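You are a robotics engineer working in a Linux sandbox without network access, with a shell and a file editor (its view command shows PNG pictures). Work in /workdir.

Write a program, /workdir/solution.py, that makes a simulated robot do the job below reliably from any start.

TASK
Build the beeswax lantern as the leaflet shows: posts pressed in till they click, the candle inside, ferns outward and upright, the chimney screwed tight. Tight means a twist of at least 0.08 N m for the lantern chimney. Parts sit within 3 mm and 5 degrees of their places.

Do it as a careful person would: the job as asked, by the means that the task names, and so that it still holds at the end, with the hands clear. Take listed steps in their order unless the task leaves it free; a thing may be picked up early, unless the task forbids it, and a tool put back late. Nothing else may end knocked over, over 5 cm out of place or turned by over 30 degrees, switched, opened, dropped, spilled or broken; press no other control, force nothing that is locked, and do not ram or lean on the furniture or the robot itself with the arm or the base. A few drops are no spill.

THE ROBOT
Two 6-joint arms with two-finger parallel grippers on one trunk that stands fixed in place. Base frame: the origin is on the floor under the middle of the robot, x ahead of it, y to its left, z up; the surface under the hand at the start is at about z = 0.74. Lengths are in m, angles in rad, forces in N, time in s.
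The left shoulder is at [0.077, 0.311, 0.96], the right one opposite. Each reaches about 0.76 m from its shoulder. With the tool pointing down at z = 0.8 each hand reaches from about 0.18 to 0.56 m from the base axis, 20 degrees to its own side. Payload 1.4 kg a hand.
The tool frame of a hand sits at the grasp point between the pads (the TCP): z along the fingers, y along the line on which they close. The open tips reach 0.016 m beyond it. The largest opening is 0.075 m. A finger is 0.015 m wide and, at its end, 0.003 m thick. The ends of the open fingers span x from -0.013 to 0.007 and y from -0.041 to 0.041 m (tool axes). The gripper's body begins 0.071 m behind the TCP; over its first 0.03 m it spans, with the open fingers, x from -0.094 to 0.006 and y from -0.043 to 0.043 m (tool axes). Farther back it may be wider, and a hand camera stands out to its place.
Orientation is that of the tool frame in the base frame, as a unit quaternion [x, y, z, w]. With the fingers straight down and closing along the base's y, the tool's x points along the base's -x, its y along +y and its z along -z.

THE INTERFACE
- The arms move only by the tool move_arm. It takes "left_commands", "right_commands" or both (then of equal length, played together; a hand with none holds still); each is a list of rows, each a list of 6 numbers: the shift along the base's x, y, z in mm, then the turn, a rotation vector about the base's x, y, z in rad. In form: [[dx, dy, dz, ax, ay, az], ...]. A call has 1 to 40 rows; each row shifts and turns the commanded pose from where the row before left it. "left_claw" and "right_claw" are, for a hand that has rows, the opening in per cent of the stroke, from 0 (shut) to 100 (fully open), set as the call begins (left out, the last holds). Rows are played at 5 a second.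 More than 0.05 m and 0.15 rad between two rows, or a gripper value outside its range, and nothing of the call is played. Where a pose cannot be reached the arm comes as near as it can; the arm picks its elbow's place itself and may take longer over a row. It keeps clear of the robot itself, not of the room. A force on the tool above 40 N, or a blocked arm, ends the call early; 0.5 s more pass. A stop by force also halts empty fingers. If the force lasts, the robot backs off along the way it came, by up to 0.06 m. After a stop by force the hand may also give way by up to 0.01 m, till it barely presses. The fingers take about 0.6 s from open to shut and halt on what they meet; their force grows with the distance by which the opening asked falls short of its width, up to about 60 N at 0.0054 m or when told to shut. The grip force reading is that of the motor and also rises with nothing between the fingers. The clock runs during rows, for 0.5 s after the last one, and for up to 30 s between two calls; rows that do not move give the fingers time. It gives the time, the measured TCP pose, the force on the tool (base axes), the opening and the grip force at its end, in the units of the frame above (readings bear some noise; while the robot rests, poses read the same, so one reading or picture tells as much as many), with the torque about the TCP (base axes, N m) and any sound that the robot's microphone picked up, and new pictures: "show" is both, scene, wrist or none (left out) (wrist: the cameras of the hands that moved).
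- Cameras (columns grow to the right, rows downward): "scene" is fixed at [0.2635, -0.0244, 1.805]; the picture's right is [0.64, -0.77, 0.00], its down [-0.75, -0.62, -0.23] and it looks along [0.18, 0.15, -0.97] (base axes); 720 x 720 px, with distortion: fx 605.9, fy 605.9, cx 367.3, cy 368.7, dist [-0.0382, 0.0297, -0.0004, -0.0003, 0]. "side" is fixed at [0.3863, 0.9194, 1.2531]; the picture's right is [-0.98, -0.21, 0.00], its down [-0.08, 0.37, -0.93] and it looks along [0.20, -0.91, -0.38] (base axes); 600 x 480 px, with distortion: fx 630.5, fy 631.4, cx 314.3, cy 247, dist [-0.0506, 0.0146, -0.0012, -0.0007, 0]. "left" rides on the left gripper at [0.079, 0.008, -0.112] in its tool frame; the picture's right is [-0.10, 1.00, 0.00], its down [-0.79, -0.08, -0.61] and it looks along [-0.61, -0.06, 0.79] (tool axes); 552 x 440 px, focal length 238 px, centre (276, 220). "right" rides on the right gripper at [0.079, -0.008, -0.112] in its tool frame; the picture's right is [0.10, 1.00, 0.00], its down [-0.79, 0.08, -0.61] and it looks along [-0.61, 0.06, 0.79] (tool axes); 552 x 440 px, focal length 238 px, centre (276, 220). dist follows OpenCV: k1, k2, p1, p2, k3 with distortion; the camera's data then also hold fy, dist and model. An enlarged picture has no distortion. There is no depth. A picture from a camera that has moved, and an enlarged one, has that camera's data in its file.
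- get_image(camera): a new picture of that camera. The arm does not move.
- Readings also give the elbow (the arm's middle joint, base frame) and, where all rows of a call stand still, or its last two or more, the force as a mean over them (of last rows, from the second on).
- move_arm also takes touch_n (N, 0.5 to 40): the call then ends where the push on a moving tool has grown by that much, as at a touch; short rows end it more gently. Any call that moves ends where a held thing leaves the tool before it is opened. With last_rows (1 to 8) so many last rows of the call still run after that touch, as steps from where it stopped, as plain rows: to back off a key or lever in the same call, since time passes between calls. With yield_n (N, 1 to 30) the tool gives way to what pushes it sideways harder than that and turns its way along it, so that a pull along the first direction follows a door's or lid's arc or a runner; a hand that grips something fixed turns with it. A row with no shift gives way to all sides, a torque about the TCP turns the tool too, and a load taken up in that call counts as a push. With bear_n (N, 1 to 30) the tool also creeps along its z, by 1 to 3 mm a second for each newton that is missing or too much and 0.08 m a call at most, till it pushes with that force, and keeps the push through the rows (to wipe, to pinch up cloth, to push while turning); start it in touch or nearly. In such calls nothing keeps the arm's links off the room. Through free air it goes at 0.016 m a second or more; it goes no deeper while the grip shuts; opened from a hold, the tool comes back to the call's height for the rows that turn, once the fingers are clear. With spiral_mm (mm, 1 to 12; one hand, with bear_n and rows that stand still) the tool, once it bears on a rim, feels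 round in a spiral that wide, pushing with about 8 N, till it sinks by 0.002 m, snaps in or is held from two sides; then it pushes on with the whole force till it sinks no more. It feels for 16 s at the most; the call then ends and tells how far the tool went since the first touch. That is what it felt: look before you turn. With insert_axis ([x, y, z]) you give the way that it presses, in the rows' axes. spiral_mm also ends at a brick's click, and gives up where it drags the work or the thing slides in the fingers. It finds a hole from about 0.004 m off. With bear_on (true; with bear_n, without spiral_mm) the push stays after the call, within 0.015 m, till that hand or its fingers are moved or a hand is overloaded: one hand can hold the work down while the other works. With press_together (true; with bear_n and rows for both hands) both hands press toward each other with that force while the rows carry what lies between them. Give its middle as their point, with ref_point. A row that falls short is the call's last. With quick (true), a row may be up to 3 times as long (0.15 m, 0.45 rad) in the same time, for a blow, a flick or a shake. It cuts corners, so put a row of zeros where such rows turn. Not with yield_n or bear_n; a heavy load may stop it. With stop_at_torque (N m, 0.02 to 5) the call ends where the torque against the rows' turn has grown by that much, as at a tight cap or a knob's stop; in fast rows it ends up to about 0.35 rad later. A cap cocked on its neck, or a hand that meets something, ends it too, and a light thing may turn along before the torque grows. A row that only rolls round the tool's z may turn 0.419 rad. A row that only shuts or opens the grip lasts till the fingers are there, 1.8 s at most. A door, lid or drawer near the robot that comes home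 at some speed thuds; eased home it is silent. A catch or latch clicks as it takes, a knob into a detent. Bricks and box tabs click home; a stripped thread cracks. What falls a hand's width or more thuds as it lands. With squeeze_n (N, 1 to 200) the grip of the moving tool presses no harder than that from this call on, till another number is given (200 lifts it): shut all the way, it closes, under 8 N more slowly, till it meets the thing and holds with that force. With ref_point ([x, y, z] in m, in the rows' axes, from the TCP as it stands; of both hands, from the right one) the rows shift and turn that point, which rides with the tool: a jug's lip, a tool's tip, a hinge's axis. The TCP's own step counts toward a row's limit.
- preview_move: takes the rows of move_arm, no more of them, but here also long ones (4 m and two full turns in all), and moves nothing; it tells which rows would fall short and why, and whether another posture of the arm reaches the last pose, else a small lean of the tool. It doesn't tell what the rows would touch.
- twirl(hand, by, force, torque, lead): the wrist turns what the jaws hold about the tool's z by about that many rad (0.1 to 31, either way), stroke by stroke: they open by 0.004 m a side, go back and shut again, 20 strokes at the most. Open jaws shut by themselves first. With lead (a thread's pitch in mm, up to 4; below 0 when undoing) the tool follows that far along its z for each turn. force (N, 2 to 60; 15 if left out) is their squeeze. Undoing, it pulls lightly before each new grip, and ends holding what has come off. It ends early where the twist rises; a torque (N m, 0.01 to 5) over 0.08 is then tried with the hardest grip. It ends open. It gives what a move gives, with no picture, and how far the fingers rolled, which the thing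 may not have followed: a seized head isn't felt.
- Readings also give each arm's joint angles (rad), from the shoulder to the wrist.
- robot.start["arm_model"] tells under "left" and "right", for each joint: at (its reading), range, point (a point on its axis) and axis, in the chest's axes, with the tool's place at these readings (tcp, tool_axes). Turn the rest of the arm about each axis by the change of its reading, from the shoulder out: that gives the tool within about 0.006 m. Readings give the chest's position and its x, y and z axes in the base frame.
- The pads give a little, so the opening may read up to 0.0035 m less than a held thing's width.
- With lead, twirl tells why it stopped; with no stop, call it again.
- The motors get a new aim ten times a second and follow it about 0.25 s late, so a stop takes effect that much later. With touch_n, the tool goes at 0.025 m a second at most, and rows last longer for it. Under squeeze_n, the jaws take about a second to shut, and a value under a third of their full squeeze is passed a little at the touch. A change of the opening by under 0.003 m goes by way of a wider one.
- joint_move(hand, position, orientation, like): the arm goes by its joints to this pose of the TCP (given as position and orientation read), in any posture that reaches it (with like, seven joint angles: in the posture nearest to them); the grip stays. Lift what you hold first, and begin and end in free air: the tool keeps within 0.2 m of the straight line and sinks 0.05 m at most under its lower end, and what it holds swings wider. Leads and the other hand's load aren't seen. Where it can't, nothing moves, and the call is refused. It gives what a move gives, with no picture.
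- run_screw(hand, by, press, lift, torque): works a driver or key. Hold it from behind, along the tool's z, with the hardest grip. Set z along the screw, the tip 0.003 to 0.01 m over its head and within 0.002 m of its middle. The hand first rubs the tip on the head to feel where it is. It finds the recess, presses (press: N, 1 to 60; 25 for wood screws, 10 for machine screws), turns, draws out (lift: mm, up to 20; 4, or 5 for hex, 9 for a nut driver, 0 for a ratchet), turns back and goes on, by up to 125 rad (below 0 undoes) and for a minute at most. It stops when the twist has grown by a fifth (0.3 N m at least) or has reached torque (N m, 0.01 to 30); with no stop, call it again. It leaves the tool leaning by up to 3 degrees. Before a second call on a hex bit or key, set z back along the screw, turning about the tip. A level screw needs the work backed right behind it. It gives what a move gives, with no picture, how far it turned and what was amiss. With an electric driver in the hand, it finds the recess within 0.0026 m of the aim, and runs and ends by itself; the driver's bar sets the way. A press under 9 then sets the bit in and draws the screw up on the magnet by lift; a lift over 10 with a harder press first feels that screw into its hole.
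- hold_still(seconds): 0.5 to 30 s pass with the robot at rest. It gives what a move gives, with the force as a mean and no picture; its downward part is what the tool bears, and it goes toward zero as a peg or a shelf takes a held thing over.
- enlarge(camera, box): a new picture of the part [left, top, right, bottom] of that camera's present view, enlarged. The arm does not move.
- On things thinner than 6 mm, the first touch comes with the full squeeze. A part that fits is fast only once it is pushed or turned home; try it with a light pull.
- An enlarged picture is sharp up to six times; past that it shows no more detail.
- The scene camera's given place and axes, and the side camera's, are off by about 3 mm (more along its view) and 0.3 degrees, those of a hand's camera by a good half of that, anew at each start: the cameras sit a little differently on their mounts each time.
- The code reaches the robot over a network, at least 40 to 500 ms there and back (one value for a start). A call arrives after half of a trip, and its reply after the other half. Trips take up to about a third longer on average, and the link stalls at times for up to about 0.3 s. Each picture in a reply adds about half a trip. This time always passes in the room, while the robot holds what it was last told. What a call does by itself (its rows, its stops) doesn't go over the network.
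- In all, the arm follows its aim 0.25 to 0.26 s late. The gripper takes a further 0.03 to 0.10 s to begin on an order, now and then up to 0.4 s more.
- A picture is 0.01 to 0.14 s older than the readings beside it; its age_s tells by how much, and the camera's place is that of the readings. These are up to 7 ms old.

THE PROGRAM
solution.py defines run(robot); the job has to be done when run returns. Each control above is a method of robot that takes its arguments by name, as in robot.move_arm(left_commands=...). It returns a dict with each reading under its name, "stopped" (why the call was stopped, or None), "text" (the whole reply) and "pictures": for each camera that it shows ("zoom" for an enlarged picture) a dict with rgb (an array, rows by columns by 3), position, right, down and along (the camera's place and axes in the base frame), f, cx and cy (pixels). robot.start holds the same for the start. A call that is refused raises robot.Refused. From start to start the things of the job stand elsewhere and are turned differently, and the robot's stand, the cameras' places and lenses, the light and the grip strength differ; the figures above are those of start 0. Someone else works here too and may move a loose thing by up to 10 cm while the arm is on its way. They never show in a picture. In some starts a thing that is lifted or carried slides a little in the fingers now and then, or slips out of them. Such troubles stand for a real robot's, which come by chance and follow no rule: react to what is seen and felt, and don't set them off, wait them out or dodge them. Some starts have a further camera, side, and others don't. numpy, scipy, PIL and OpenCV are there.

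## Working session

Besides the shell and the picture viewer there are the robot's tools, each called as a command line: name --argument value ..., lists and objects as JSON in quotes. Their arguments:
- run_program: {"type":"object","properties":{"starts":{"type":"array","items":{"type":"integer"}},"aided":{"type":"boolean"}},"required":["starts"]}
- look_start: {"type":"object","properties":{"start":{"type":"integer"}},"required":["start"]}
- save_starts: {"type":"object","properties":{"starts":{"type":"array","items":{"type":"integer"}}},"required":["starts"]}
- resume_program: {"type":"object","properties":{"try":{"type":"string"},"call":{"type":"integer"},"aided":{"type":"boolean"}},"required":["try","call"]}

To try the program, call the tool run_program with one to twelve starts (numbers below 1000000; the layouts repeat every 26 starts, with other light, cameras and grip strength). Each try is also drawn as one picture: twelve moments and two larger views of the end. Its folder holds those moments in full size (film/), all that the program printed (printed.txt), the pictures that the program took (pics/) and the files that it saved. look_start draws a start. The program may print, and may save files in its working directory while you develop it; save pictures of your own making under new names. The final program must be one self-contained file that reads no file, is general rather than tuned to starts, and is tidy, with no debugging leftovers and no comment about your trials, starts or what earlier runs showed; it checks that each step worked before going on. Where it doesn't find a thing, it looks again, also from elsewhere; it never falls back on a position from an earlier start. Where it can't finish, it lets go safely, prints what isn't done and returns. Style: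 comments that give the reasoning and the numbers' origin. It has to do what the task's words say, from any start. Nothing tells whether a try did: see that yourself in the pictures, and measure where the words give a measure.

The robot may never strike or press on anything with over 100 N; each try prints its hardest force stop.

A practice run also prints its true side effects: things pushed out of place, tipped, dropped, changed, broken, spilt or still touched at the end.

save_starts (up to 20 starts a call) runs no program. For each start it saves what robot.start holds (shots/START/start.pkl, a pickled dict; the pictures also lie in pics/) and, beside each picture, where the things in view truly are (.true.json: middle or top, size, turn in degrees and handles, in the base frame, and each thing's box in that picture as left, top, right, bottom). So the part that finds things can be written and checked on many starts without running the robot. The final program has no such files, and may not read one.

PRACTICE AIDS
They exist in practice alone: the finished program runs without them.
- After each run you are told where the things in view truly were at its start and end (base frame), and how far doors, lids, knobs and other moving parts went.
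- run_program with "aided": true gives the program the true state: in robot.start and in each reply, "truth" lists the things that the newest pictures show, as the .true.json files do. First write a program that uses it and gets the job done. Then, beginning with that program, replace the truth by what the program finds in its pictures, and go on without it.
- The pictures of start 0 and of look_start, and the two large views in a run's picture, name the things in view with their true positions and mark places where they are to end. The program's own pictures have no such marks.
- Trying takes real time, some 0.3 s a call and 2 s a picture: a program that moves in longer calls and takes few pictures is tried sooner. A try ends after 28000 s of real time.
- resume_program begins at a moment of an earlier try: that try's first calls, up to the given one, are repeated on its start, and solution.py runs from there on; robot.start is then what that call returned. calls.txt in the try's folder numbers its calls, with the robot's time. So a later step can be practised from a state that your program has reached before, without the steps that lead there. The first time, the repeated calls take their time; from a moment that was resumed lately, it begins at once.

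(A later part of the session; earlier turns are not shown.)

run_program --starts '[398,424,450,402,403,404,406,410,395,412,396,415]'

```text
start 398: the program ran to its end; ended at 1294 s after 838 calls; force stops 0; side effects: none; picture: runs/042_start398/film.png
truly, at the start (base frame, m): lantern base middle [0.467, -0.053, 0.753], turned -1.0 degrees; votive candle middle [0.642, -0.198, 0.765], turned 143.0 degrees; beeswax pane middle [0.337, -0.332, 0.8], turned -72.0 degrees; beeswax pane middle [0.375, -0.32, 0.8], turned -72.0 degrees; beeswax pane middle [0.413, -0.307, 0.8], turned -72.0 degrees; beeswax pane middle [0.451, -0.295, 0.8], turned -72.0 degrees; lantern roof middle [0.722, 0.289, 0.756], turned -148.0 degrees; lantern post middle [0.498, 0.285, 0.814], turned -120.0 degrees; lantern post middle [0.475, 0.243, 0.814], turned -120.0 degrees; lantern post middle [0.451, 0.201, 0.814], turned -120.0 degrees; lantern post middle [0.427, 0.16, 0.814], turned -120.0 degrees; lantern chimney middle [0.486, 0.444, 0.762], turned -97.0 degrees; pane holder middle [0.394, -0.314, 0.753], turned -72.0 degrees; post holder middle [0.463, 0.222, 0.75], turned -120.0 degrees
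truly, at the end (base frame, m): lantern base middle [0.314, -0.048, 0.753], turned -1.0 degrees; votive candle middle [0.313, -0.048, 0.785], turned 176.0 degrees; beeswax pane middle [0.366, -0.049, 0.82], turned 89.0 degrees; beeswax pane middle [0.314, -0.1, 0.82], turned -1.0 degrees; beeswax pane middle [0.262, -0.048, 0.82], turned -91.0 degrees; beeswax pane middle [0.315, 0.004, 0.82], turned 179.0 degrees; lantern roof middle [0.314, -0.048, 0.883], turned 89.0 degrees; lantern post middle [0.365, -0.101, 0.82], turned 179.0 degrees; lantern post middle [0.261, -0.099, 0.82], turned 178.0 degrees; lantern post middle [0.367, 0.003, 0.82], turned -91.0 degrees; lantern post middle [0.263, 0.005, 0.82], turned 179.0 degrees; lantern chimney middle [0.314, -0.048, 0.904], turned -175.0 degrees; pane holder middle [0.393, -0.314, 0.753], turned -72.0 degrees; post holder middle [0.461, 0.223, 0.75], turned -120.0 degrees
ALL DONE 835

start 424: the program ran to its end; ended at 1216 s after 776 calls; force stops 0; side effects: none; picture: runs/042_start424/film.png
truly, at the start (base frame, m): lantern base middle [0.467, -0.053, 0.753], turned -2.0 degrees; votive candle middle [0.641, -0.199, 0.765], turned 143.0 degrees; beeswax pane middle [0.337, -0.333, 0.8], turned -72.0 degrees; beeswax pane middle [0.375, -0.32, 0.8], turned -72.0 degrees; beeswax pane middle [0.413, -0.307, 0.8], turned -72.0 degrees; beeswax pane middle [0.45, -0.295, 0.8], turned -72.0 degrees; lantern roof middle [0.722, 0.289, 0.756], turned -148.0 degrees; lantern post middle [0.498, 0.284, 0.814], turned -120.0 degrees; lantern post middle [0.475, 0.243, 0.814], turned -120.0 degrees; lantern post middle [0.451, 0.201, 0.814], turned -120.0 degrees; lantern post middle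 [0.427, 0.159, 0.814], turned -120.0 degrees; lantern chimney middle [0.487, 0.444, 0.762], turned -97.0 degrees; pane holder middle [0.394, -0.314, 0.753], turned -72.0 degrees; post holder middle [0.463, 0.222, 0.75], turned -120.0 degrees
truly, at the end (base frame, m): lantern base middle [0.3, -0.044, 0.753], turned 3.0 degrees; votive candle middle [0.3, -0.044, 0.785], turned -179.0 degrees; beeswax pane middle [0.352, -0.042, 0.82], turned 92.0 degrees; beeswax pane middle [0.302, -0.096, 0.82], turned 2.0 degrees; beeswax pane middle [0.248, -0.046, 0.82], turned -87.0 degrees; beeswax pane middle [0.298, 0.008, 0.82], turned -177.0 degrees; lantern roof middle [0.3, -0.044, 0.883], turned 92.0 degrees; lantern post middle [0.354, -0.093, 0.82], turned -178.0 degrees; lantern post middle [0.251, -0.098, 0.82], turned -178.0 degrees; lantern post middle [0.35, 0.011, 0.82], turned -88.0 degrees; lantern post middle [0.246, 0.006, 0.82], turned -178.0 degrees; lantern chimney middle [0.3, -0.044, 0.904], turned -163.0 degrees; pane holder middle [0.393, -0.314, 0.753], turned -72.0 degrees; post holder middle [0.461, 0.223, 0.75], turned -120.0 degrees
ALL DONE 773

start 450: the program ran to its end; ended at 1434 s after 879 calls; force stops 0; side effects: none; picture: runs/042_start450/film.png
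truly, at the start (base frame, m): lantern base middle [0.467, -0.053, 0.753], turned -1.0 degrees; votive candle middle [0.642, -0.198, 0.765], turned 143.0 degrees; beeswax pane middle [0.337, -0.332, 0.8], turned -72.0 degrees; beeswax pane middle [0.375, -0.32, 0.8], turned -72.0 degrees; beeswax pane middle [0.413, -0.307, 0.8], turned -72.0 degrees; beeswax pane middle [0.451, -0.295, 0.8], turned -72.0 degrees; lantern roof middle [0.722, 0.289, 0.756], turned -148.0 degrees; lantern post middle [0.498, 0.285, 0.814], turned -120.0 degrees; lantern post middle [0.475, 0.243, 0.814], turned -120.0 degrees; lantern post middle [0.451, 0.201, 0.814], turned -120.0 degrees; lantern post middle [0.427, 0.16, 0.814], turned -120.0 degrees; lantern chimney middle [0.486, 0.444, 0.762], turned -97.0 degrees; pane holder middle [0.394, -0.314, 0.753], turned -72.0 degrees; post holder middle [0.463, 0.222, 0.75], turned -120.0 degrees
truly, at the end (base frame, m): lantern base middle [0.311, -0.051, 0.753], turned 0.0 degrees; votive candle middle [0.311, -0.051, 0.785], turned 178.0 degrees; beeswax pane middle [0.363, -0.051, 0.82], turned 90.0 degrees; beeswax pane middle [0.311, -0.103, 0.82], turned 0.0 degrees; beeswax pane middle [0.259, -0.052, 0.82], turned -90.0 degrees; beeswax pane middle [0.31, 0.001, 0.82], turned -180.0 degrees; lantern roof middle [0.311, -0.051, 0.883], turned 90.0 degrees; lantern post middle [0.363, -0.103, 0.82], turned 180.0 degrees; lantern post middle [0.259, -0.103, 0.82], turned 180.0 degrees; lantern post middle [0.363, 0.001, 0.82], turned -90.0 degrees; lantern post middle [0.259, 0.001, 0.82], turned 180.0 degrees; lantern chimney middle [0.311, -0.051, 0.904], turned -178.0 degrees; pane holder middle [0.393, -0.314, 0.753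], turned -72.0 degrees; post holder middle [0.461, 0.223, 0.75], turned -119.0 degrees
ALL DONE 876

start 402: the program ran to its end; ended at 1272 s after 734 calls; force stops 0; side effects: none; picture: runs/042_start402/film.png
truly, at the start (base frame, m): lantern base middle [0.408, -0.083, 0.753], turned -29.0 degrees; votive candle middle [0.58, -0.238, 0.765], turned 155.0 degrees; beeswax pane middle [0.444, -0.376, 0.8], turned -116.0 degrees; beeswax pane middle [0.48, -0.393, 0.8], turned -116.0 degrees; beeswax pane middle [0.516, -0.41, 0.8], turned -116.0 degrees; beeswax pane middle [0.552, -0.428, 0.8], turned -116.0 degrees; lantern roof middle [0.669, 0.356, 0.754], turned 74.0 degrees; lantern post middle [0.406, 0.253, 0.814], turned -96.0 degrees; lantern post middle [0.4, 0.205, 0.814], turned -96.0 degrees; lantern post middle [0.395, 0.157, 0.814], turned -96.0 degrees; lantern post middle [0.39, 0.11, 0.814], turned -96.0 degrees; lantern chimney middle [0.592, -0.123, 0.762], turned -157.0 degrees; pane holder middle [0.498, -0.402, 0.753], turned -116.0 degrees; post holder middle [0.398, 0.181, 0.75], turned -96.0 degrees
truly, at the end (base frame, m): lantern base middle [0.307, -0.04, 0.753], turned 0.0 degrees; votive candle middle [0.307, -0.04, 0.785], turned -171.0 degrees; beeswax pane middle [0.306, -0.092, 0.82], turned 0.0 degrees; beeswax pane middle [0.359, -0.041, 0.82], turned 89.0 degrees; beeswax pane middle [0.254, -0.039, 0.82], turned -90.0 degrees; beeswax pane middle [0.307, 0.012, 0.82], turned 179.0 degrees; lantern roof middle [0.307, -0.04, 0.883], turned -1.0 degrees; lantern post middle [0.358, -0.092, 0.82], turned 179.0 degrees; lantern post middle [0.254, -0.091, 0.82], turned 179.0 degrees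; lantern post middle [0.359, 0.012, 0.82], turned -90.0 degrees; lantern post middle [0.255, 0.013, 0.82], turned 180.0 degrees; lantern chimney middle [0.307, -0.04, 0.904], turned -119.0 degrees; pane holder middle [0.498, -0.401, 0.753], turned -116.0 degrees; post holder middle [0.396, 0.182, 0.75], turned -96.0 degrees
ALL DONE 731

start 403: the program ran to its end; ended at 1711 s after 1004 calls; force stops 0; side effects: none; picture: runs/042_start403/film.png
truly, at the start (base frame, m): lantern base middle [0.438, 0.041, 0.753], turned 79.0 degrees; votive candle middle [0.746, 0.026, 0.765], turned -29.0 degrees; beeswax pane middle [0.477, -0.161, 0.8], turned -79.0 degrees; beeswax pane middle [0.516, -0.154, 0.8], turned -79.0 degrees; beeswax pane middle [0.555, -0.146, 0.8], turned -79.0 degrees; beeswax pane middle [0.595, -0.138, 0.8], turned -79.0 degrees; lantern roof middle [0.662, 0.259, 0.754], turned 145.0 degrees; lantern post middle [0.511, 0.32, 0.814], turned -84.0 degrees; lantern post middle [0.516, 0.272, 0.814], turned -84.0 degrees; lantern post middle [0.521, 0.225, 0.814], turned -84.0 degrees; lantern post middle [0.526, 0.177, 0.814], turned -84.0 degrees; lantern chimney middle [0.368, 0.205, 0.762], turned -177.0 degrees; post holder middle [0.518, 0.249, 0.75], turned -84.0 degrees
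truly, at the end (base frame, m): lantern base middle [0.304, -0.078, 0.753], turned 68.0 degrees; votive candle middle [0.304, -0.078, 0.785], turned -75.0 degrees; beeswax pane middle [0.284, -0.127, 0.82], turned -22.0 degrees; beeswax pane middle [0.256, -0.059, 0.82], turned -112.0 degrees; beeswax pane middle [0.323, -0.03, 0.82], turned 158.0 degrees; beeswax pane middle [0.352, -0.098, 0.82], turned 68.0 degrees; lantern roof middle [0.304, -0.078, 0.883], turned 158.0 degrees; lantern post middle [0.332, -0.146, 0.82], turned 157.0 degrees; lantern post middle [0.236, -0.107, 0.82], turned 158.0 degrees; lantern post middle [0.371, -0.049, 0.82], turned 158.0 degrees; lantern post middle [0.275, -0.011, 0.82], turned 158.0 degrees; lantern chimney middle [0.304, -0.078, 0.904], turned 151.0 degrees; post holder middle [0.516, 0.249, 0.75], turned -84.0 degrees
ALL DONE 1001

start 404: the program ran to its end; ended at 1304 s after 804 calls; force stops 0; side effects: none; picture: runs/042_start404/film.png
truly, at the start (base frame, m): lantern base middle [0.559, -0.164, 0.753], turned 161.0 degrees; votive candle middle [0.475, -0.006, 0.765], turned -8.0 degrees; beeswax pane middle [0.389, -0.362, 0.8], turned -78.0 degrees; beeswax pane middle [0.428, -0.353, 0.8], turned -78.0 degrees; beeswax pane middle [0.467, -0.345, 0.8], turned -78.0 degrees; beeswax pane middle [0.506, -0.336, 0.8], turned -78.0 degrees; lantern roof middle [0.693, 0.33, 0.756], turned 108.0 degrees; lantern post middle [0.409, 0.323, 0.814], turned -91.0 degrees; lantern post middle [0.408, 0.275, 0.814], turned -91.0 degrees; lantern post middle [0.407, 0.227, 0.814], turned -91.0 degrees; lantern post middle [0.406, 0.179, 0.814], turned -91.0 degrees; lantern chimney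 middle [0.533, 0.147, 0.762], turned 152.0 degrees; post holder middle [0.408, 0.251, 0.75], turned -91.0 degrees; pane holder middle [0.448, -0.349, 0.753], turned -78.0 degrees; roof rest middle [0.631, 0.322, 0.746], turned -125.0 degrees
truly, at the end (base frame, m): lantern base middle [0.321, -0.049, 0.753], turned 178.0 degrees; votive candle middle [0.322, -0.049, 0.785], turned 15.0 degrees; beeswax pane middle [0.373, -0.051, 0.82], turned 88.0 degrees; beeswax pane middle [0.319, -0.101, 0.82], turned -2.0 degrees; beeswax pane middle [0.269, -0.047, 0.82], turned -92.0 degrees; beeswax pane middle [0.323, 0.003, 0.82], turned 178.0 degrees; lantern roof middle [0.321, -0.049, 0.883], turned -2.0 degrees; lantern post middle [0.372, -0.103, 0.82], turned 178.0 degrees; lantern post middle [0.268, -0.099, 0.82], turned 178.0 degrees; lantern post middle [0.375, 0.001, 0.82], turned -92.0 degrees; lantern post middle [0.271, 0.005, 0.82], turned 178.0 degrees; lantern chimney middle [0.321, -0.049, 0.904], turned 104.0 degrees; pane holder middle [0.447, -0.349, 0.753], turned -78.0 degrees; post holder middle [0.404, 0.251, 0.75], turned -91.0 degrees
ALL DONE 801

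start 406: the program ran to its end; ended at 1224 s after 792 calls; force stops 0; side effects: none; picture: runs/042_start406/film.png
truly, at the start (base frame, m): lantern base middle [0.489, -0.068, 0.753], turned 147.0 degrees; votive candle middle [0.337, -0.199, 0.765], turned -50.0 degrees; beeswax pane middle [0.465, -0.384, 0.8], turned -101.0 degrees; beeswax pane middle [0.505, -0.392, 0.8], turned -101.0 degrees; beeswax pane middle [0.544, -0.4, 0.8], turned -101.0 degrees; beeswax pane middle [0.583, -0.408, 0.8], turned -101.0 degrees; lantern roof middle [0.683, 0.213, 0.755], turned -94.0 degrees; lantern post middle [0.492, 0.247, 0.814], turned -88.0 degrees; lantern post middle [0.493, 0.199, 0.814], turned -88.0 degrees; lantern post middle [0.495, 0.151, 0.814], turned -88.0 degrees; lantern post middle [0.497, 0.103, 0.814], turned -88.0 degrees; lantern chimney middle [0.652, 0.085, 0.762], turned 23.0 degrees; pane holder middle [0.524, -0.396, 0.753], turned -101.0 degrees; post holder middle [0.494, 0.175, 0.75], turned -88.0 degrees
truly, at the end (base frame, m): lantern base middle [0.32, -0.041, 0.753], turned 178.0 degrees; votive candle middle [0.32, -0.041, 0.785], turned -27.0 degrees; beeswax pane middle [0.268, -0.04, 0.82], turned -92.0 degrees; beeswax pane middle [0.372, -0.043, 0.82], turned 88.0 degrees; beeswax pane middle [0.318, -0.093, 0.82], turned -2.0 degrees; beeswax pane middle [0.321, 0.011, 0.82], turned 178.0 degrees; lantern roof middle [0.32, -0.041, 0.883], turned 178.0 degrees; lantern post middle [0.37, -0.094, 0.82], turned 178.0 degrees; lantern post middle [0.266, -0.091, 0.82], turned 178.0 degrees; lantern post middle [0.374, 0.009, 0.82], turned -92.0 degrees; lantern post middle [0.27, 0.013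, 0.82], turned 178.0 degrees; lantern chimney middle [0.32, -0.041, 0.904], turned -18.0 degrees; pane holder middle [0.527, -0.396, 0.753], turned -102.0 degrees
ALL DONE 789

start 410: the program ran to its end; ended at 1381 s after 853 calls; force stops 0; side effects: none; picture: runs/042_start410/film.png
truly, at the start (base frame, m): lantern base middle [0.605, 0.09, 0.753], turned -75.0 degrees; votive candle middle [0.478, -0.046, 0.765], turned 82.0 degrees; beeswax pane middle [0.436, -0.229, 0.8], turned -71.0 degrees; beeswax pane middle [0.474, -0.217, 0.8], turned -71.0 degrees; beeswax pane middle [0.512, -0.204, 0.8], turned -71.0 degrees; beeswax pane middle [0.549, -0.191, 0.8], turned -71.0 degrees; lantern roof middle [0.674, 0.324, 0.754], turned 0.0 degrees; lantern post middle [0.475, 0.381, 0.814], turned -81.0 degrees; lantern post middle [0.483, 0.334, 0.814], turned -81.0 degrees; lantern post middle [0.49, 0.287, 0.814], turned -81.0 degrees; lantern post middle [0.498, 0.239, 0.814], turned -81.0 degrees; lantern chimney middle [0.754, 0.063, 0.762], turned 41.0 degrees; post holder middle [0.486, 0.31, 0.75], turned -81.0 degrees; pane holder middle [0.493, -0.21, 0.753], turned -71.0 degrees; roof rest middle [0.703, 0.405, 0.746], turned -90.0 degrees
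truly, at the end (base frame, m): lantern base middle [0.382, -0.065, 0.753], turned -97.0 degrees; votive candle middle [0.382, -0.065, 0.785], turned 88.0 degrees; beeswax pane middle [0.375, -0.116, 0.82], turned -7.0 degrees; beeswax pane middle [0.388, -0.013, 0.82], turned 173.0 degrees; beeswax pane middle [0.33, -0.058, 0.82], turned -97.0 degrees; beeswax pane middle [0.433, -0.072, 0.82], turned 83.0 degrees; lantern roof middle [0.382, -0.065, 0.883], turned -8.0 degrees; lantern post middle [0.427, -0.123, 0.82], turned -98.0 degrees; lantern post middle [0.44, -0.02, 0.82], turned -98.0 degrees; lantern post middle [0.324, -0.109, 0.82], turned 172.0 degrees; lantern post middle [0.337, -0.006, 0.82], turned -98.0 degrees; lantern chimney middle [0.382, -0.065, 0.904], turned -8.0 degrees; post holder middle [0.483, 0.31, 0.75], turned -81.0 degrees; pane holder middle [0.492, -0.21, 0.753], turned -71.0 degrees
ALL DONE 850

start 395: the program ran to its end; ended at 1523 s after 888 calls; force stops 0; side effects: none; picture: runs/042_start395/film.png
truly, at the start (base frame, m): lantern base middle [0.538, 0.111, 0.753], turned -88.0 degrees; votive candle middle [0.561, -0.049, 0.765], turned -158.0 degrees; beeswax pane middle [0.504, -0.27, 0.8], turned -112.0 degrees; beeswax pane middle [0.541, -0.285, 0.8], turned -112.0 degrees; beeswax pane middle [0.578, -0.3, 0.8], turned -112.0 degrees; beeswax pane middle [0.615, -0.315, 0.8], turned -112.0 degrees; lantern roof middle [0.664, 0.38, 0.754], turned -46.0 degrees; lantern post middle [0.348, 0.25, 0.814], turned -112.0 degrees; lantern post middle [0.33, 0.205, 0.814], turned -112.0 degrees; lantern post middle [0.312, 0.161, 0.814], turned -112.0 degrees; lantern post middle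 [0.293, 0.116, 0.814], turned -112.0 degrees; lantern chimney middle [0.417, 0.495, 0.762], turned 32.0 degrees; post holder middle [0.321, 0.183, 0.75], turned -112.0 degrees; roof rest middle [0.553, 0.355, 0.746], turned -90.0 degrees; pane holder middle [0.559, -0.292, 0.753], turned -112.0 degrees
truly, at the end (base frame, m): lantern base middle [0.319, -0.03, 0.753], turned -89.0 degrees; votive candle middle [0.319, -0.03, 0.785], turned -143.0 degrees; beeswax pane middle [0.318, 0.021, 0.82], turned -179.0 degrees; beeswax pane middle [0.319, -0.082, 0.82], turned 1.0 degrees; beeswax pane middle [0.371, -0.03, 0.82], turned 91.0 degrees; beeswax pane middle [0.267, -0.031, 0.82], turned -89.0 degrees; lantern roof middle [0.319, -0.03, 0.883], turned -180.0 degrees; lantern post middle [0.372, -0.082, 0.82], turned -180.0 degrees; lantern post middle [0.268, -0.083, 0.82], turned -180.0 degrees; lantern post middle [0.371, 0.022, 0.82], turned -90.0 degrees; lantern post middle [0.267, 0.021, 0.82], turned -180.0 degrees; lantern chimney middle [0.319, -0.03, 0.904], turned -57.0 degrees; post holder middle [0.319, 0.183, 0.75], turned -112.0 degrees; roof rest middle [0.553, 0.355, 0.746], turned -90.0 degrees; pane holder middle [0.557, -0.292, 0.753], turned -112.0 degrees
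ALL DONE 885

start 412: the program ran to its end; ended at 271 s after 65 calls; force stops 0; side effects: none; picture: runs/042_start412/film.png
truly, at the start (base frame, m): lantern base middle [0.446, -0.015, 0.753], turned 170.0 degrees; votive candle middle [0.488, -0.176, 0.765], turned 2.0 degrees; beeswax pane middle [0.448, -0.375, 0.8], turned -58.0 degrees; beeswax pane middle [0.482, -0.354, 0.8], turned -58.0 degrees; beeswax pane middle [0.516, -0.333, 0.8], turned -58.0 degrees; beeswax pane middle [0.55, -0.311, 0.8], turned -58.0 degrees; lantern roof middle [0.651, 0.351, 0.754], turned 104.0 degrees; lantern post middle [0.435, 0.263, 0.814], turned -71.0 degrees; lantern post middle [0.451, 0.218, 0.814], turned -71.0 degrees; lantern post middle [0.466, 0.172, 0.814], turned -71.0 degrees; lantern post middle [0.482, 0.127, 0.814], turned -71.0 degrees; lantern chimney middle [0.643, 0.088, 0.762], turned -6.0 degrees; pane holder middle [0.499, -0.343, 0.753], turned -58.0 degrees; post holder middle [0.458, 0.195, 0.75], turned -71.0 degrees
truly, at the end (base frame, m): lantern base middle [0.446, -0.015, 0.753], turned 170.0 degrees; votive candle middle [0.488, -0.176, 0.765], turned 2.0 degrees; beeswax pane middle [0.448, -0.375, 0.8], turned -58.0 degrees; beeswax pane middle [0.482, -0.354, 0.8], turned -58.0 degrees; beeswax pane middle [0.516, -0.333, 0.8], turned -58.0 degrees; beeswax pane middle [0.55, -0.311, 0.8], turned -58.0 degrees; lantern roof middle [0.651, 0.351, 0.754], turned 104.0 degrees; lantern post middle [0.435, 0.263, 0.814], turned -71.0 degrees; lantern post middle [0.451, 0.218, 0.814], turned -71.0 degrees; lantern post middle [0.466, 0.172, 0.814], turned -71.0 degrees; lantern post middle [0.482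, 0.127, 0.814], turned -71.0 degrees; lantern chimney middle [0.643, 0.088, 0.762], turned -6.0 degrees; pane holder middle [0.499, -0.343, 0.753], turned -58.0 degrees; post holder middle [0.458, 0.195, 0.75], turned -71.0 degrees
GAVE UP find_ferns the pane is not where it was

start 396: the program ran to its end; ended at 1220 s after 777 calls; force stops 0; side effects: none; picture: runs/042_start396/film.png
truly, at the start (base frame, m): lantern base middle [0.455, -0.004, 0.753], turned 76.0 degrees; votive candle middle [0.484, -0.188, 0.765], turned 7.0 degrees; beeswax pane middle [0.417, -0.401, 0.8], turned -79.0 degrees; beeswax pane middle [0.456, -0.393, 0.8], turned -79.0 degrees; beeswax pane middle [0.496, -0.386, 0.8], turned -79.0 degrees; beeswax pane middle [0.535, -0.378, 0.8], turned -79.0 degrees; lantern roof middle [0.75, 0.218, 0.746], turned -156.0 degrees; lantern post middle [0.449, 0.261, 0.814], turned -69.0 degrees; lantern post middle [0.466, 0.216, 0.814], turned -69.0 degrees; lantern post middle [0.483, 0.171, 0.814], turned -69.0 degrees; lantern post middle [0.5, 0.126, 0.814], turned -69.0 degrees; lantern chimney middle [0.591, -0.146, 0.762], turned -62.0 degrees; pane holder middle [0.476, -0.389, 0.753], turned -79.0 degrees; post holder middle [0.475, 0.194, 0.75], turned -69.0 degrees
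truly, at the end (base frame, m): lantern base middle [0.316, -0.039, 0.753], turned 89.0 degrees; votive candle middle [0.316, -0.039, 0.785], turned 32.0 degrees; beeswax pane middle [0.368, -0.039, 0.82], turned 90.0 degrees; beeswax pane middle [0.315, -0.091, 0.82], turned 0.0 degrees; beeswax pane middle [0.264, -0.038, 0.82], turned -90.0 degrees; beeswax pane middle [0.317, 0.014, 0.82], turned 179.0 degrees; lantern roof middle [0.316, -0.039, 0.883], turned 89.0 degrees; lantern post middle [0.368, -0.091, 0.82], turned 179.0 degrees; lantern post middle [0.264, -0.09, 0.82], turned 179.0 degrees; lantern post middle [0.369, 0.013, 0.82], turned 179.0 degrees; lantern post middle [0.265, 0.014, 0.82], turned -91.0 degrees; lantern chimney middle [0.316, -0.039, 0.904], turned -23.0 degrees; pane holder middle [0.476, -0.389, 0.753], turned -79.0 degrees; post holder middle [0.472, 0.195, 0.75], turned -69.0 degrees
ALL DONE 774

start 415: the program ran to its end; ended at 1630 s after 977 calls; force stops 0; side effects: none; picture: runs/042_start415/film.png
truly, at the start (base frame, m): lantern base middle [0.514, -0.017, 0.753], turned 4.0 degrees; votive candle middle [0.394, -0.241, 0.765], turned -97.0 degrees; beeswax pane middle [0.5, -0.22, 0.8], turned -126.0 degrees; beeswax pane middle [0.532, -0.243, 0.8], turned -126.0 degrees; beeswax pane middle [0.565, -0.267, 0.8], turned -126.0 degrees; beeswax pane middle [0.597, -0.291, 0.8], turned -126.0 degrees; lantern roof middle [0.762, 0.193, 0.746], turned 47.0 degrees; lantern post middle [0.43, 0.303, 0.814], turned -96.0 degrees; lantern post middle [0.425, 0.255, 0.814], turned -96.0 degrees; lantern post middle [0.42, 0.207, 0.814], turned -96.0 degrees; lantern post middle [0.415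, 0.159, 0.814], turned -96.0 degrees; lantern chimney middle [0.242, 0.138, 0.762], turned 57.0 degrees; post holder middle [0.422, 0.231, 0.75], turned -96.0 degrees; roof rest middle [0.553, 0.255, 0.746], turned -90.0 degrees; pane holder middle [0.548, -0.255, 0.753], turned -126.0 degrees
truly, at the end (base frame, m): lantern base middle [0.323, -0.047, 0.753], turned 1.0 degrees; votive candle middle [0.322, -0.047, 0.785], turned -60.0 degrees; beeswax pane middle [0.321, 0.005, 0.82], turned -179.0 degrees; beeswax pane middle [0.271, -0.047, 0.82], turned -89.0 degrees; beeswax pane middle [0.374, -0.046, 0.82], turned 91.0 degrees; beeswax pane middle [0.323, -0.099, 0.82], turned 1.0 degrees; lantern roof middle [0.323, -0.047, 0.883], turned 1.0 degrees; lantern post middle [0.376, -0.098, 0.82], turned -179.0 degrees; lantern post middle [0.272, -0.1, 0.82], turned -179.0 degrees; lantern post middle [0.374, 0.006, 0.82], turned -89.0 degrees; lantern post middle [0.27, 0.004, 0.82], turned -179.0 degrees; lantern chimney middle [0.323, -0.047, 0.904], turned 7.0 degrees; post holder middle [0.42, 0.23, 0.75], turned -95.0 degrees; roof rest middle [0.553, 0.255, 0.746], turned -90.0 degrees
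ALL DONE 974
```

```bash
cd /workdir; grep -v "^ *#" runs/042_start412/out.txt | cut -c1-220 | head -90
```

```text
> attempt(.) #2
  > look_round() #2
    > survey() #2
      > travel(left,[ 252  461 1020]) #2
      FIND base 0.92 [446 -16 740] -100
      FIND roof 0.78 [649 348 746] -76
      FIND candle 0.7 [ 487 -177  740] -90
      FIND chimney 0.69 [644  88 740] -90
      FIND pane holder 0.25 [450 175 740] -161
      FIND post holder 0.85 [458 192 740] -70
      FIND roof rest 0.25 [183 405 740] -106
      FIND pane holder 0.53 [ 531 -386  740] -177
      FIND roof rest 0.37 [ 866 -640  740] -159
    > inspect(left,base) #6
      > face(left,base,0.0) #6
        > vantage(left,[446 -16 753],.,base,.,0.0) #6
          > travel(left,[423   3 880]) #6
          = True
        = True
      > look(left,base) #8
        fit 1 locate base 0.71/444 | hand [-0.2, 1.2, -3.6, -5.1, 2.4, 3.4] base [0.0, 0.0, -0.0, 0.0, -0.0, 2.4]
    > travel(left,[ 252  461 1020]) #10
    > inspect(right,base) #12
      > face(right,base,0.0) #12
        > vantage(right,[446 -16 753],.,base,.,0.0) #12
          > travel(right,[422 -34 880]) #12
          = True
        = True
      > look(right,base) #14
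        fit 2 locate base 0.66/442 | hand [-0.7, -4.1, -0.8, -1.7, 7.7, -19.3] base [-0.1, -0.6, -0.0, 0.1, 0.1, -14.5]
        fit 3 locate base 0.78/443 | hand [-0.0, -3.0, -1.1, 7.0, 3.8, -18.9] base [-0.0, -0.2, -0.0, -0.0, 0.1, -11.2]
    > travel(right,[ 252 -461 1020]) #16
CHECKPOINT 1 19 13:09:05
> attempt(.) #19
  > find_ferns() #19
    > inspect(right,pane) #19
      > face(right,pane,0.6) #19
        > vantage(right,[ 527 -326  800],.,pane,.,0.6) #19
          > travel(right,[ 486 -279  915]) #19
          = True
        = True
      > look(right,pane) #21
        fit 4 locate pane holder 0.19/86 pane 0.23/666 | hand [-3.6, 1.2, 1.1, 2.5, -1.4, -6.2] pane holder [2.3, -1.6, -0.0, -0.0, 0.5, 59.3] pane [-0.4, -0.0, 0.0, 10.3, -0.3, 1.5] pane [-2.4, -0.1, -0.0, 7.1, -0.0, -1
        fit 5 locate pane holder 0.23/72 pane 0.27/668 | hand [-2.4, 1.1, 0.0, 8.4, -8.2, -2.0] pane holder [1.7, -0.2, -0.0, -0.7, 0.4, 75.6] pane [5.2, 0.2, 0.0, -0.1, -0.8, 1.9] pane [-1.6, -0.1, -0.1, 7.6, 0.1, -2.6]
        fit 6 locate pane holder 0.22/75 pane 0.26/670 | hand [-2.4, 1.0, 0.1, 7.9, -8.3, 0.1] pane holder [1.6, -0.3, -0.0, -0.7, 0.3, 74.3] pane [5.2, 0.2, 0.0, -7.8, -1.0, 1.7] pane [-1.6, -0.1, -0.1, 5.5, 0.3, -2.4] 
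        fit 7 locate pane holder 0.20/75 pane 0.25/677 | hand [-2.5, 1.0, -0.1, 7.7, -9.2, 1.7] pane holder [1.5, -0.3, -0.0, -0.7, 0.3, 72.1] pane [5.2, 0.3, 0.1, -12.4, -1.4, 3.4] pane [-1.5, -0.1, -0.1, 4.7, 0.7, -2.6
        fit 8 locate pane holder 0.21/76 pane 0.27/668 | hand [-2.6, 1.0, -0.2, 5.2, -9.4, 8.8] pane holder [1.2, -0.6, -0.0, -0.4, 0.1, 63.9] pane [5.5, 0.4, 0.0, -26.5, -0.5, -1.9] pane [-1.3, -0.2, -0.1, -3.5, 0.7, 0.
        fit 9 locate pane holder 0.25/81 pane 0.24/666 | hand [-2.7, 1.0, 1.0, 8.5, -2.4, -13.2] pane holder [2.4, -0.7, -0.0, -0.5, 0.7, 84.7] pane [0.3, -0.1, 0.0, 30.0, 0.4, 5.8] pane [-2.1, -0.1, -0.1, 11.2, -0.3, -3
        fit 10 locate pane holder 0.24/72 pane 0.26/667 | hand [-2.3, 1.0, 0.1, 9.0, -7.7, -3.1] pane holder [1.7, -0.1, -0.0, -0.7, 0.4, 80.0] pane [5.1, 0.2, 0.0, 3.3, -0.8, 2.0] pane [-1.6, -0.1, -0.1, 7.3, 0.3, -2.6]
        fit 11 locate pane holder 0.24/73 pane 0.26/669 | hand [-2.2, 1.0, 0.2, 8.6, -8.2, -0.0] pane holder [1.6, -0.2, -0.0, -0.7, 0.3, 78.4] pane [5.0, 0.2, 0.0, -4.0, -0.9, 3.2] pane [-1.6, -0.1, -0.1, 4.4, 0.2, -3.4
        fit 12 locate pane holder 0.24/72 pane 0.26/672 | hand [-2.3, 1.1, 0.2, 8.7, -8.9, 0.1] pane holder [1.6, -0.2, -0.0, -0.8, 0.3, 76.2] pane [5.0, 0.2, 0.0, -5.4, -1.1, 3.7] pane [-1.6, -0.1, -0.1, 5.4, 0.3, -3.2]
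        fit 13 locate pane holder 0.23/73 pane 0.26/667 | hand [-2.1, 1.0, 0.0, 8.9, -9.9, 3.0] pane holder [1.4, -0.1, -0.0, -0.8, 0.2, 77.8] pane [5.0, 0.2, 0.0, -10.4, -1.0, 3.0] pane [-1.4, -0.2, -0.1, 2.4, 0.5, -3.1
        fit 14 locate pane holder 0.33/64 pane 0.25/697 | hand [-4.8, 1.1, -2.0, -0.8, -7.7, -1.8] pane holder [8.2, -9.9, -0.2, 0.3, 1.3, 151.3] pane [-2.7, -0.2, -0.1, -6.8, 0.5, 1.4] pane [0.7, -0.0, -0.1, 11.7, 0.3, 
        fit 15 locate pane holder 0.29/65 pane 0.32/689 | hand [-4.1, 0.5, -1.2, 0.4, -2.8, -9.0] pane holder [9.8, -12.5, -0.2, 0.8, 1.9, 211.1] pane [-6.3, -0.8, -0.2, 25.0, 2.2, 15.2] pane [0.7, 0.1, -0.0, -16.2, 0.1,
        fit 16 locate pane holder 0.21/86 pane 0.33/661 | hand [-4.3, 0.7, -1.4, -0.5, -4.2, -3.4] pane holder [8.7, -12.9, -0.2, 1.1, 1.5, 221.8] pane [-6.4, -0.6, -0.2, 13.2, 0.9, 10.8] pane [-8.8, 0.1, 0.2, -107.4, -1
        fit 17 locate pane holder 0.25/86 pane 0.36/597 | hand [-3.7, 0.4, -0.5, 1.9, -3.7, -7.2] pane holder [9.9, -12.6, -0.1, 0.0, 1.7, 213.6] pane [-6.4, -0.6, -0.1, 17.5, -0.3, 15.0] pane [-8.8, -0.0, 0.1, -43.3, -1
        fit 18 locate pane holder 0.25/87 pane 0.37/593 | hand [-2.7, 0.6, 0.7, 1.1, -1.6, -2.3] pane holder [10.6, -14.0, -0.0, 0.3, 1.0, 212.8] pane [-6.8, -0.3, -0.0, 2.2, -2.5, 12.7] pane [-9.0, -0.1, 0.1, 0.7, -2.0,
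        !! TROUBLE the pane is not where it was
      !! TROUBLE the pane is not where it was
    !! TROUBLE the pane is not where it was
  > withdraw(left) #23
  > withdraw(right) #23
  > survey() #23
    > travel(right,[ 252 -461 1020]) #23
    MATCH base 0.91 [446 -16 740] -100
    MATCH roof 0.78 [649 348 746] -76
    MATCH candle 0.7 [ 488 -177  740] -90
    MATCH chimney 0.69 [644  88 740] -90
    MATCH pane holder 0.22 [ 531 -378  740] -177
    MATCH post holder 0.86 [458 192 740] -70
    FIND pane holder 0.27 [431 619 740] 174
    FIND roof rest 0.24 [193 197 740] -180
    MATCH pane holder 0.38 [ 530 -385  740] -177
    FIND pane holder 0.45 [ 536 -349  740] 180
    FIND roof rest 0.64 [ 219 -677  740] -89
  > find_ferns() #27
    > inspect(right,pane) #27
      > face(right,pane,0.6) #27
        > vantage(right,[ 536 -289  800],.,pane,.,0.6) #27
          > travel(right,[ 471 -227  895]) #27
          = True
        = True
      > look(right,pane) #29
        fit 19 locate pane holder 0.10/100 pane 0.24/680 | hand [-5.1, 3.1, -3.6, -2.7, -13.7, -8.6] pane holder [0.8, 3.0, -0.0, -0.7, -0.0, -13.7] pane [0.5, 0.1, 0.1, -11.7, -0.4, 1.0] pane [0.0, 0.0, 0.0, -69.5, -0.0
        fit 20 locate pane holder 0.09/101 pane 0.25/683 | hand [-5.4, 3.1, -3.8, -2.4, -13.9, -9.4] pane holder [0.9, 3.1, -0.0, -0.7, 0.0, -8.5] pane [-0.1, 0.1, 0.1, -11.8, -0.3, -0.3] pane [0.2, 0.0, -0.0, -79.2, 0.3
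        fit 21 locate pane holder 0.09/95 pane 0.26/682 | hand [-6.0, 3.1, -2.3, -2.4, -12.8, -12.7] pane holder [1.9, 2.0, -0.0, -0.8, 0.1, -1.1] pane [-1.1, 0.1, 0.2, -10.3, -1.1, 0.1] pane [5.1, 0.2, -0.1, -91.3, 1.2,
        fit 22 locate pane holder 0.10/101 pane 0.27/677 | hand [-6.1, 2.9, -2.4, -1.6, -12.6, -13.3] pane holder [2.0, 2.0, -0.0, -0.8, 0.1, 9.2] pane [-1.6, 0.1, 0.2, -9.0, -1.1, -0.8] pane [4.7, 0.2, -0.2, -99.0, 1.1,
        fit 23 locate pane holder 0.13/107 pane 0.29/656 | hand [-6.5, 4.1, -1.9, -3.9, -12.0, -14.4] pane holder [2.7, 2.3, -0.0, -0.7, 0.1, 5.2] pane [-3.4, -0.2, 0.1, -4.5, -0.9, -3.0] pane [3.3, 0.2, -0.1, -81.4, 0.5
        fit 24 locate pane holder 0.13/100 pane 0.21/690 | hand [-3.5, 0.2, 1.7, -1.4, 4.4, -10.6] pane holder [2.4, -1.5, -0.0, 0.6, 0.6, 46.8] pane [0.6, 0.2, 0.2, -3.6, -0.2, -1.5] pane [1.9, 0.0, -0.1, 43.0, 2.7, -5.
        fit 25 locate pane holder 0.11/100 pane 0.23/682 | hand [-2.5, 0.9, 3.1, -2.4, 4.3, -6.7] pane holder [2.7, -1.9, -0.0, 0.3, 0.4, 33.2] pane [-0.2, 0.2, 0.3, -24.2, -1.1, 0.7] pane [2.6, -0.0, -0.2, 81.8, 2.5, -4
```

```bash
cd /workdir && for d in runs/042_*; do echo $d; grep -h "TROUBLE" $d/out.txt | sed 's/^ *//' | uniq | cut -c1-100 | sort | uniq -c; grep -h -o "\['.*" $d/out.txt | grep -v "heard: snap" | cut -c1-110 | sort | uniq -c; done; cat src/35_survey.py
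```

```text
runs/042_start395
runs/042_start396
runs/042_start398
      1 !! TROUBLE the right hand was stopped on its way
runs/042_start402
runs/042_start403
      1 !! TROUBLE the base is not where it was
      1 !! TROUBLE the pane does not go home
runs/042_start404
runs/042_start406
runs/042_start410
runs/042_start412
      1 !! TROUBLE the pane is not where it was
runs/042_start415
runs/042_start424
      1 !! TROUBLE the base is not where it was
runs/042_start450
      1 !! TROUBLE the roof is not where it was
# ---------------------------------------------------------------------------
# Finding things on the table
# ---------------------------------------------------------------------------
# A colour's tint is its log red/green, log blue/green and log green, less those
# of the table top; that takes out the light's strength and the camera's cast.
WOOD, SLATE, WALNUT = (0, 0, 0), (-0.41, 0.43, -0.53), (-0.08, 0.19, -0.67)
PINE, WAX, BRASS = (-0.19, 0.10, 0.07), (-0.13, -0.28, 0.14), (-0.08, -0.47, 0)
PINK, PAPER = (0.06, 0.45, 0.02), (-0.31, 0.35, 0.55)
TINT_SPREAD = (0.07, 0.09, 0.45)

# What gives a thing away: its tints, and the height and radius of their patch.
CUES = {"base": ([SLATE], BASE_HEIGHT, 0.07), "roof": ([WALNUT], 0.012, 0.065),
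        "candle": ([PINK], CANDLE_HEIGHT, 0.018), "chimney": ([BRASS], 0.035, 0.024),
        "pane holder": ([WAX, PINE], 0.05, 0.075), "post holder": ([PINE, WALNUT], 0.025, 0.075),
        "roof rest": ([PINE], 0.012, 0.05)}
PITCH = {"post holder": (0.048, 0, 0), "pane holder": (0, 0.04, 0)}     # from slot to slot
SYMMETRY = {"base": 4, "post": 4, "pane": 1, "roof": 4, "candle": 36, "chimney": 36,
            "pane holder": 2, "post holder": 2, "roof rest": 2}
FALLEN = (0.004, 0.005, 0.005, 0.06, 0.06, 0.01)        # the spread of a lying post's pose; one end may rest on something


def surveyed(thing):
    """The spread of a pose found from afar. The roof may lie tilted on its rest."""
    return (0.004, 0.004, 0.005, 0.06, 0.06, 0.04) if thing.kind == "roof" else (0.004, 0.004, 0.0002, 0.002, 0.002, 0.04)


def settled(thing):
    """A thing's pose once it has come to rest upright below where it is; the roof may lie on its 12 mm rest."""
    T = thing.world()
    return standing(*T[:2, 3], yaw_of(T), TABLE + 0.006 * (thing.kind == "roof"))


def tints(colours):
    red, green, blue = np.moveaxis(np.log(colours + 8), -1, 0)
    return np.stack([red - green, blue - green, green], -1)


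class Chart:
    """A view redrawn from straight above, on a grid over the table."""
    GRID = 0.004
    PLACES = np.stack(np.meshgrid(np.arange(0.16, 1.04, GRID), np.arange(-0.66, 0.66, GRID), indexing="ij"), -1)

    def __init__(self, view):
        self.view = view
        level, shown = self.level(0)
        # The table top fills most of the space ahead of the robot.
        ahead = shown & (abs(self.PLACES - (0.5, 0)) < (0.2, 0.5)).all(-1)
        self.table = np.median(level[ahead], 0) if ahead.any() else np.zeros(3)

    def level(self, height):
        pixels, depth = self.view.project(np.dstack([self.PLACES, np.full(self.PLACES.shape[:2], TABLE + height)]))
        return tints(self.view.colours(np.clip(pixels, -9, 9999))), self.view.inside(pixels) & (depth > 0.02)

    def likeness(self, tint, height):
        level, shown = self.level(height)
        return np.float32(np.exp(-0.5 * (((level - self.table - tint) / TINT_SPREAD) ** 2).sum(-1)) * shown)

    def offsets(self, reach):
        steps = np.arange(-round(reach / self.GRID), round(reach / self.GRID) + 1) * self.GRID
        return np.stack(np.meshgrid(steps, steps, indexing="ij"), -1)

    @staticmethod
    def mean_over(values, region):
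        return cv2.filter2D(values, -1, np.float32(region / region.sum()), borderType=cv2.BORDER_CONSTANT)

    def patches(self, colours, height, taken):
        """The likeness to any of the tints, leaving out what the bodies in `taken` cover."""
        likeness = np.max([self.likeness(tint, height) for tint in colours], 0)
        cells = np.nonzero(likeness > 0.05)
        pixels = self.view.project(np.c_[self.PLACES[cells], np.full(len(cells[0]), TABLE + height)])[0]
        likeness[cells] *= unhidden(self.view.frame.world()[:3, 3], self.view.on_level(pixels, TABLE), taken)
        return likeness

    def spots(self, colours, height, radius, taken):
        """The likeliest places of a round patch."""
        likeness, distance = self.patches(colours, height, taken), norm(self.offsets(radius * 1.6), axis=-1)
        score = self.mean_over(likeness, distance < radius) - self.mean_over(likeness, abs(distance / radius - 1.4) < 0.2)
        found = []
        while len(found) < 4 and score.max() > max([0.04] + [0.4 * s for s, _ in found]):
            found.append((score.max(), self.PLACES[np.unravel_index(score.argmax(), score.shape)]))
            score[norm(self.PLACES - found[-1][1], axis=-1) < radius] = 0
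        return [place for _, place in found]

    def leaflet(self):
        """The pose of the leaflet's lower edge: paper behind it, table top before it and at its ends."""
        paper, wood = self.likeness(PAPER, 0), self.likeness(WOOD, 0)
        best = (0.7, None)
        for yaw in np.arange(-45, 46, 2.5) * DEG:
            back, along = np.moveaxis(self.offsets(0.25) @ rot_z(yaw)[:2, :2], -1, 0)
            sheet, ends = abs(along) < 0.21, abs(abs(along) - 0.225) < 0.015
            score = (self.mean_over(paper - wood, sheet & (abs(back - 0.025) < 0.025))
                     + self.mean_over(wood - paper, sheet & (abs(back + 0.012) < 0.012))
                     + self.mean_over(wood - paper, ends & (abs(back - 0.015) < 0.015)) / 2)
            if score.max() > best[0]:
                best = (score.max(), standing(*self.PLACES[np.unravel_index(score.argmax(), score.shape)], yaw))
        return best[1]

    def front_edge(self):
        """The least x from which the table top is seen to go on."""
        middle = abs(self.PLACES[0, :, 1]) < 0.4
        wooden = (self.likeness(WOOD, 0)[:, middle] > 0.4).mean(1) > 0.35
        return self.PLACES[np.convolve(wooden, np.ones(4), "valid").argmax(), 0, 0]

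    def match(self, thing, family, others, T, spread, tries):
        """How well the view shows a thing near a pose, and at which."""
        thing.T = T
        share, count = Fit([self.view], family, others, {thing: spread}).locate(thing, tries, 0.002).support()
        return share * min(1, count / 40), thing.T

    def find_fallen(self, post, others, front_edge):
        """Lays a post along the dark bar, on the table or on the base, that it matches best; returns how well it does."""
        base, = [thing for thing in others if thing.kind == "base"]
        dark = self.patches([WALNUT], 2 * POST_HALF, [thing for thing in others if thing is not base])
        dark *= (self.PLACES[..., 0] > front_edge) & (abs(self.PLACES[..., 1]) < 0.55)
        bars = []
        for yaw in np.arange(0, 180, 6) * DEG:
            along, across = abs(np.moveaxis(self.offsets(0.06) @ rot_z(yaw)[:2, :2], -1, 0))
            bar, beside = (along < 0.055) & (across < POST_HALF), (along < 0.055) & (abs(across - 0.018) < 0.005)
            score = self.mean_over(dark, bar) - self.mean_over(dark, beside)
            bars.append((score.max(), *self.PLACES[np.unravel_index(score.argmax(), score.shape)], yaw))
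        options = []
        for _, x, y, yaw in sorted(bars, reverse=True)[:6]:
            on_base = abs(apply(inverse(base.T), (x, y, 0))[:2]).max() < BASE_HALF
            T = standing(x, y, yaw, TABLE + POST_HALF + BASE_HEIGHT * on_base) @ pose(rot_y(np.pi / 2)) @ shift(z=-POST_MIDDLE)
            options.append(self.match(post, [post], others, T, FALLEN, 12))
        score, post.T = max(options, key=lambda option: option[0])
        return score

    def find(self, thing, family, others):
        """Puts a thing, with what rides on it, where the view shows it best; returns how well it does."""
        before, options = thing.T, [(0.0, thing.T)]
        period = 2 * np.pi / (SYMMETRY[thing.kind] if len(family) in (1, 5) else 1)
        for member in family:
            if member.kind in CUES:
                colours, height, radius = CUES[member.kind]
                spread = (radius / 5, radius / 5, 0.0002, 0.002, 0.002, 0.06)
                for place in self.spots(colours, height + member.world()[2, 3] - TABLE, radius, others):
                    # Of turns that look alike, the one nearest to the last known is taken.
                    for turn in wrap(np.arange(0, period - 0.01, 10 * DEG), period):
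                        T = standing(*place, yaw_of(before) + turn, before[2, 3])
                        options.append(self.match(thing, family, others, T, spread, 1))
                    if max(score for score, _ in options) > 0.7:
                        break
        score, thing.T = max(options, key=lambda option: option[0])
        if score:
            # A holder matches nearly as well some slots farther on.
            slots = {tuple(np.multiply(PITCH.get(thing.kind, (0, 0, 0)), k)) for k in range(-3, 4)}
            poses = [thing.T @ shift(*slot) for slot in slots]
            options = [self.match(thing, family, others, T, surveyed(thing), 12) for T in poses]
            score, thing.T = max(options, key=lambda option: option[0])
        return score
```

```bash
cd /workdir && ls runs/042_start412/pics | head -20; grep -E "FIND|MATCH" runs/042_start412/out.txt | grep "pane h"; python3 - <<'E'
from PIL import Image
import glob
f=sorted(glob.glob('/workdir/runs/042_start412/pics/*scene*.png'))[1]; g=sorted(glob.glob('/workdir/runs/042_start412/pics/*side*.png'))[1]
a,b=Image.open(f),Image.open(g); print(f,g)
o=Image.new('RGB',(a.width+b.width,a.height)); o.paste(a,(0,0)); o.paste(b,(a.width,0)); o.save('/workdir/v/a.png')
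E
```

```text
000_left.json
000_left.png
000_right.json
000_right.png
000_scene.json
000_scene.png
000_side.json
000_side.png
006_scene.json
006_scene.png
007_side.json
007_side.png
012_left.json
012_left.png
013_zoom.json
013_zoom.png
020_right.json
020_right.png
021_zoom.json
021_zoom.png
      FIND pane holder 0.25 [450 175 740] -161
      FIND pane holder 0.53 [ 531 -386  740] -177
    MATCH pane holder 0.22 [ 531 -378  740] -177
    FIND pane holder 0.27 [431 619 740] 174
    MATCH pane holder 0.38 [ 530 -385  740] -177
    FIND pane holder 0.45 [ 536 -349  740] 180
    MATCH pane holder 0.25 [ 528 -344  740] 178
    FIND pane holder 0.24 [128 202 740] 86
    MATCH pane holder 0.46 [ 536 -351  740] -180
    FIND pane holder 0.5 [ 472 -348  740] 177
    MATCH pane holder 0.28 [ 467 -343  740] 174
    FIND pane holder 0.27 [431 619 740] 174
    MATCH pane holder 0.49 [ 472 -349  740] 177
    FIND pane holder 0.52 [ 441 -347  740] 180
    MATCH pane holder 0.24 [ 446 -355  740] 179
    FIND pane holder 0.26 [431 619 740] 175
    MATCH pane holder 0.4 [ 441 -347  740] 180
    FIND pane holder 0.5 [ 472 -348  740] 177
    MATCH pane holder 0.28 [ 466 -351  740] 174
    FIND pane holder 0.26 [431 619 740] 174
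    MATCH pane holder 0.5 [ 472 -349  740] 177
    FIND pane holder 0.52 [ 441 -348  740] 179
/workdir/runs/042_start412/pics/006_scene.png /workdir/runs/042_start412/pics/007_side.png
```

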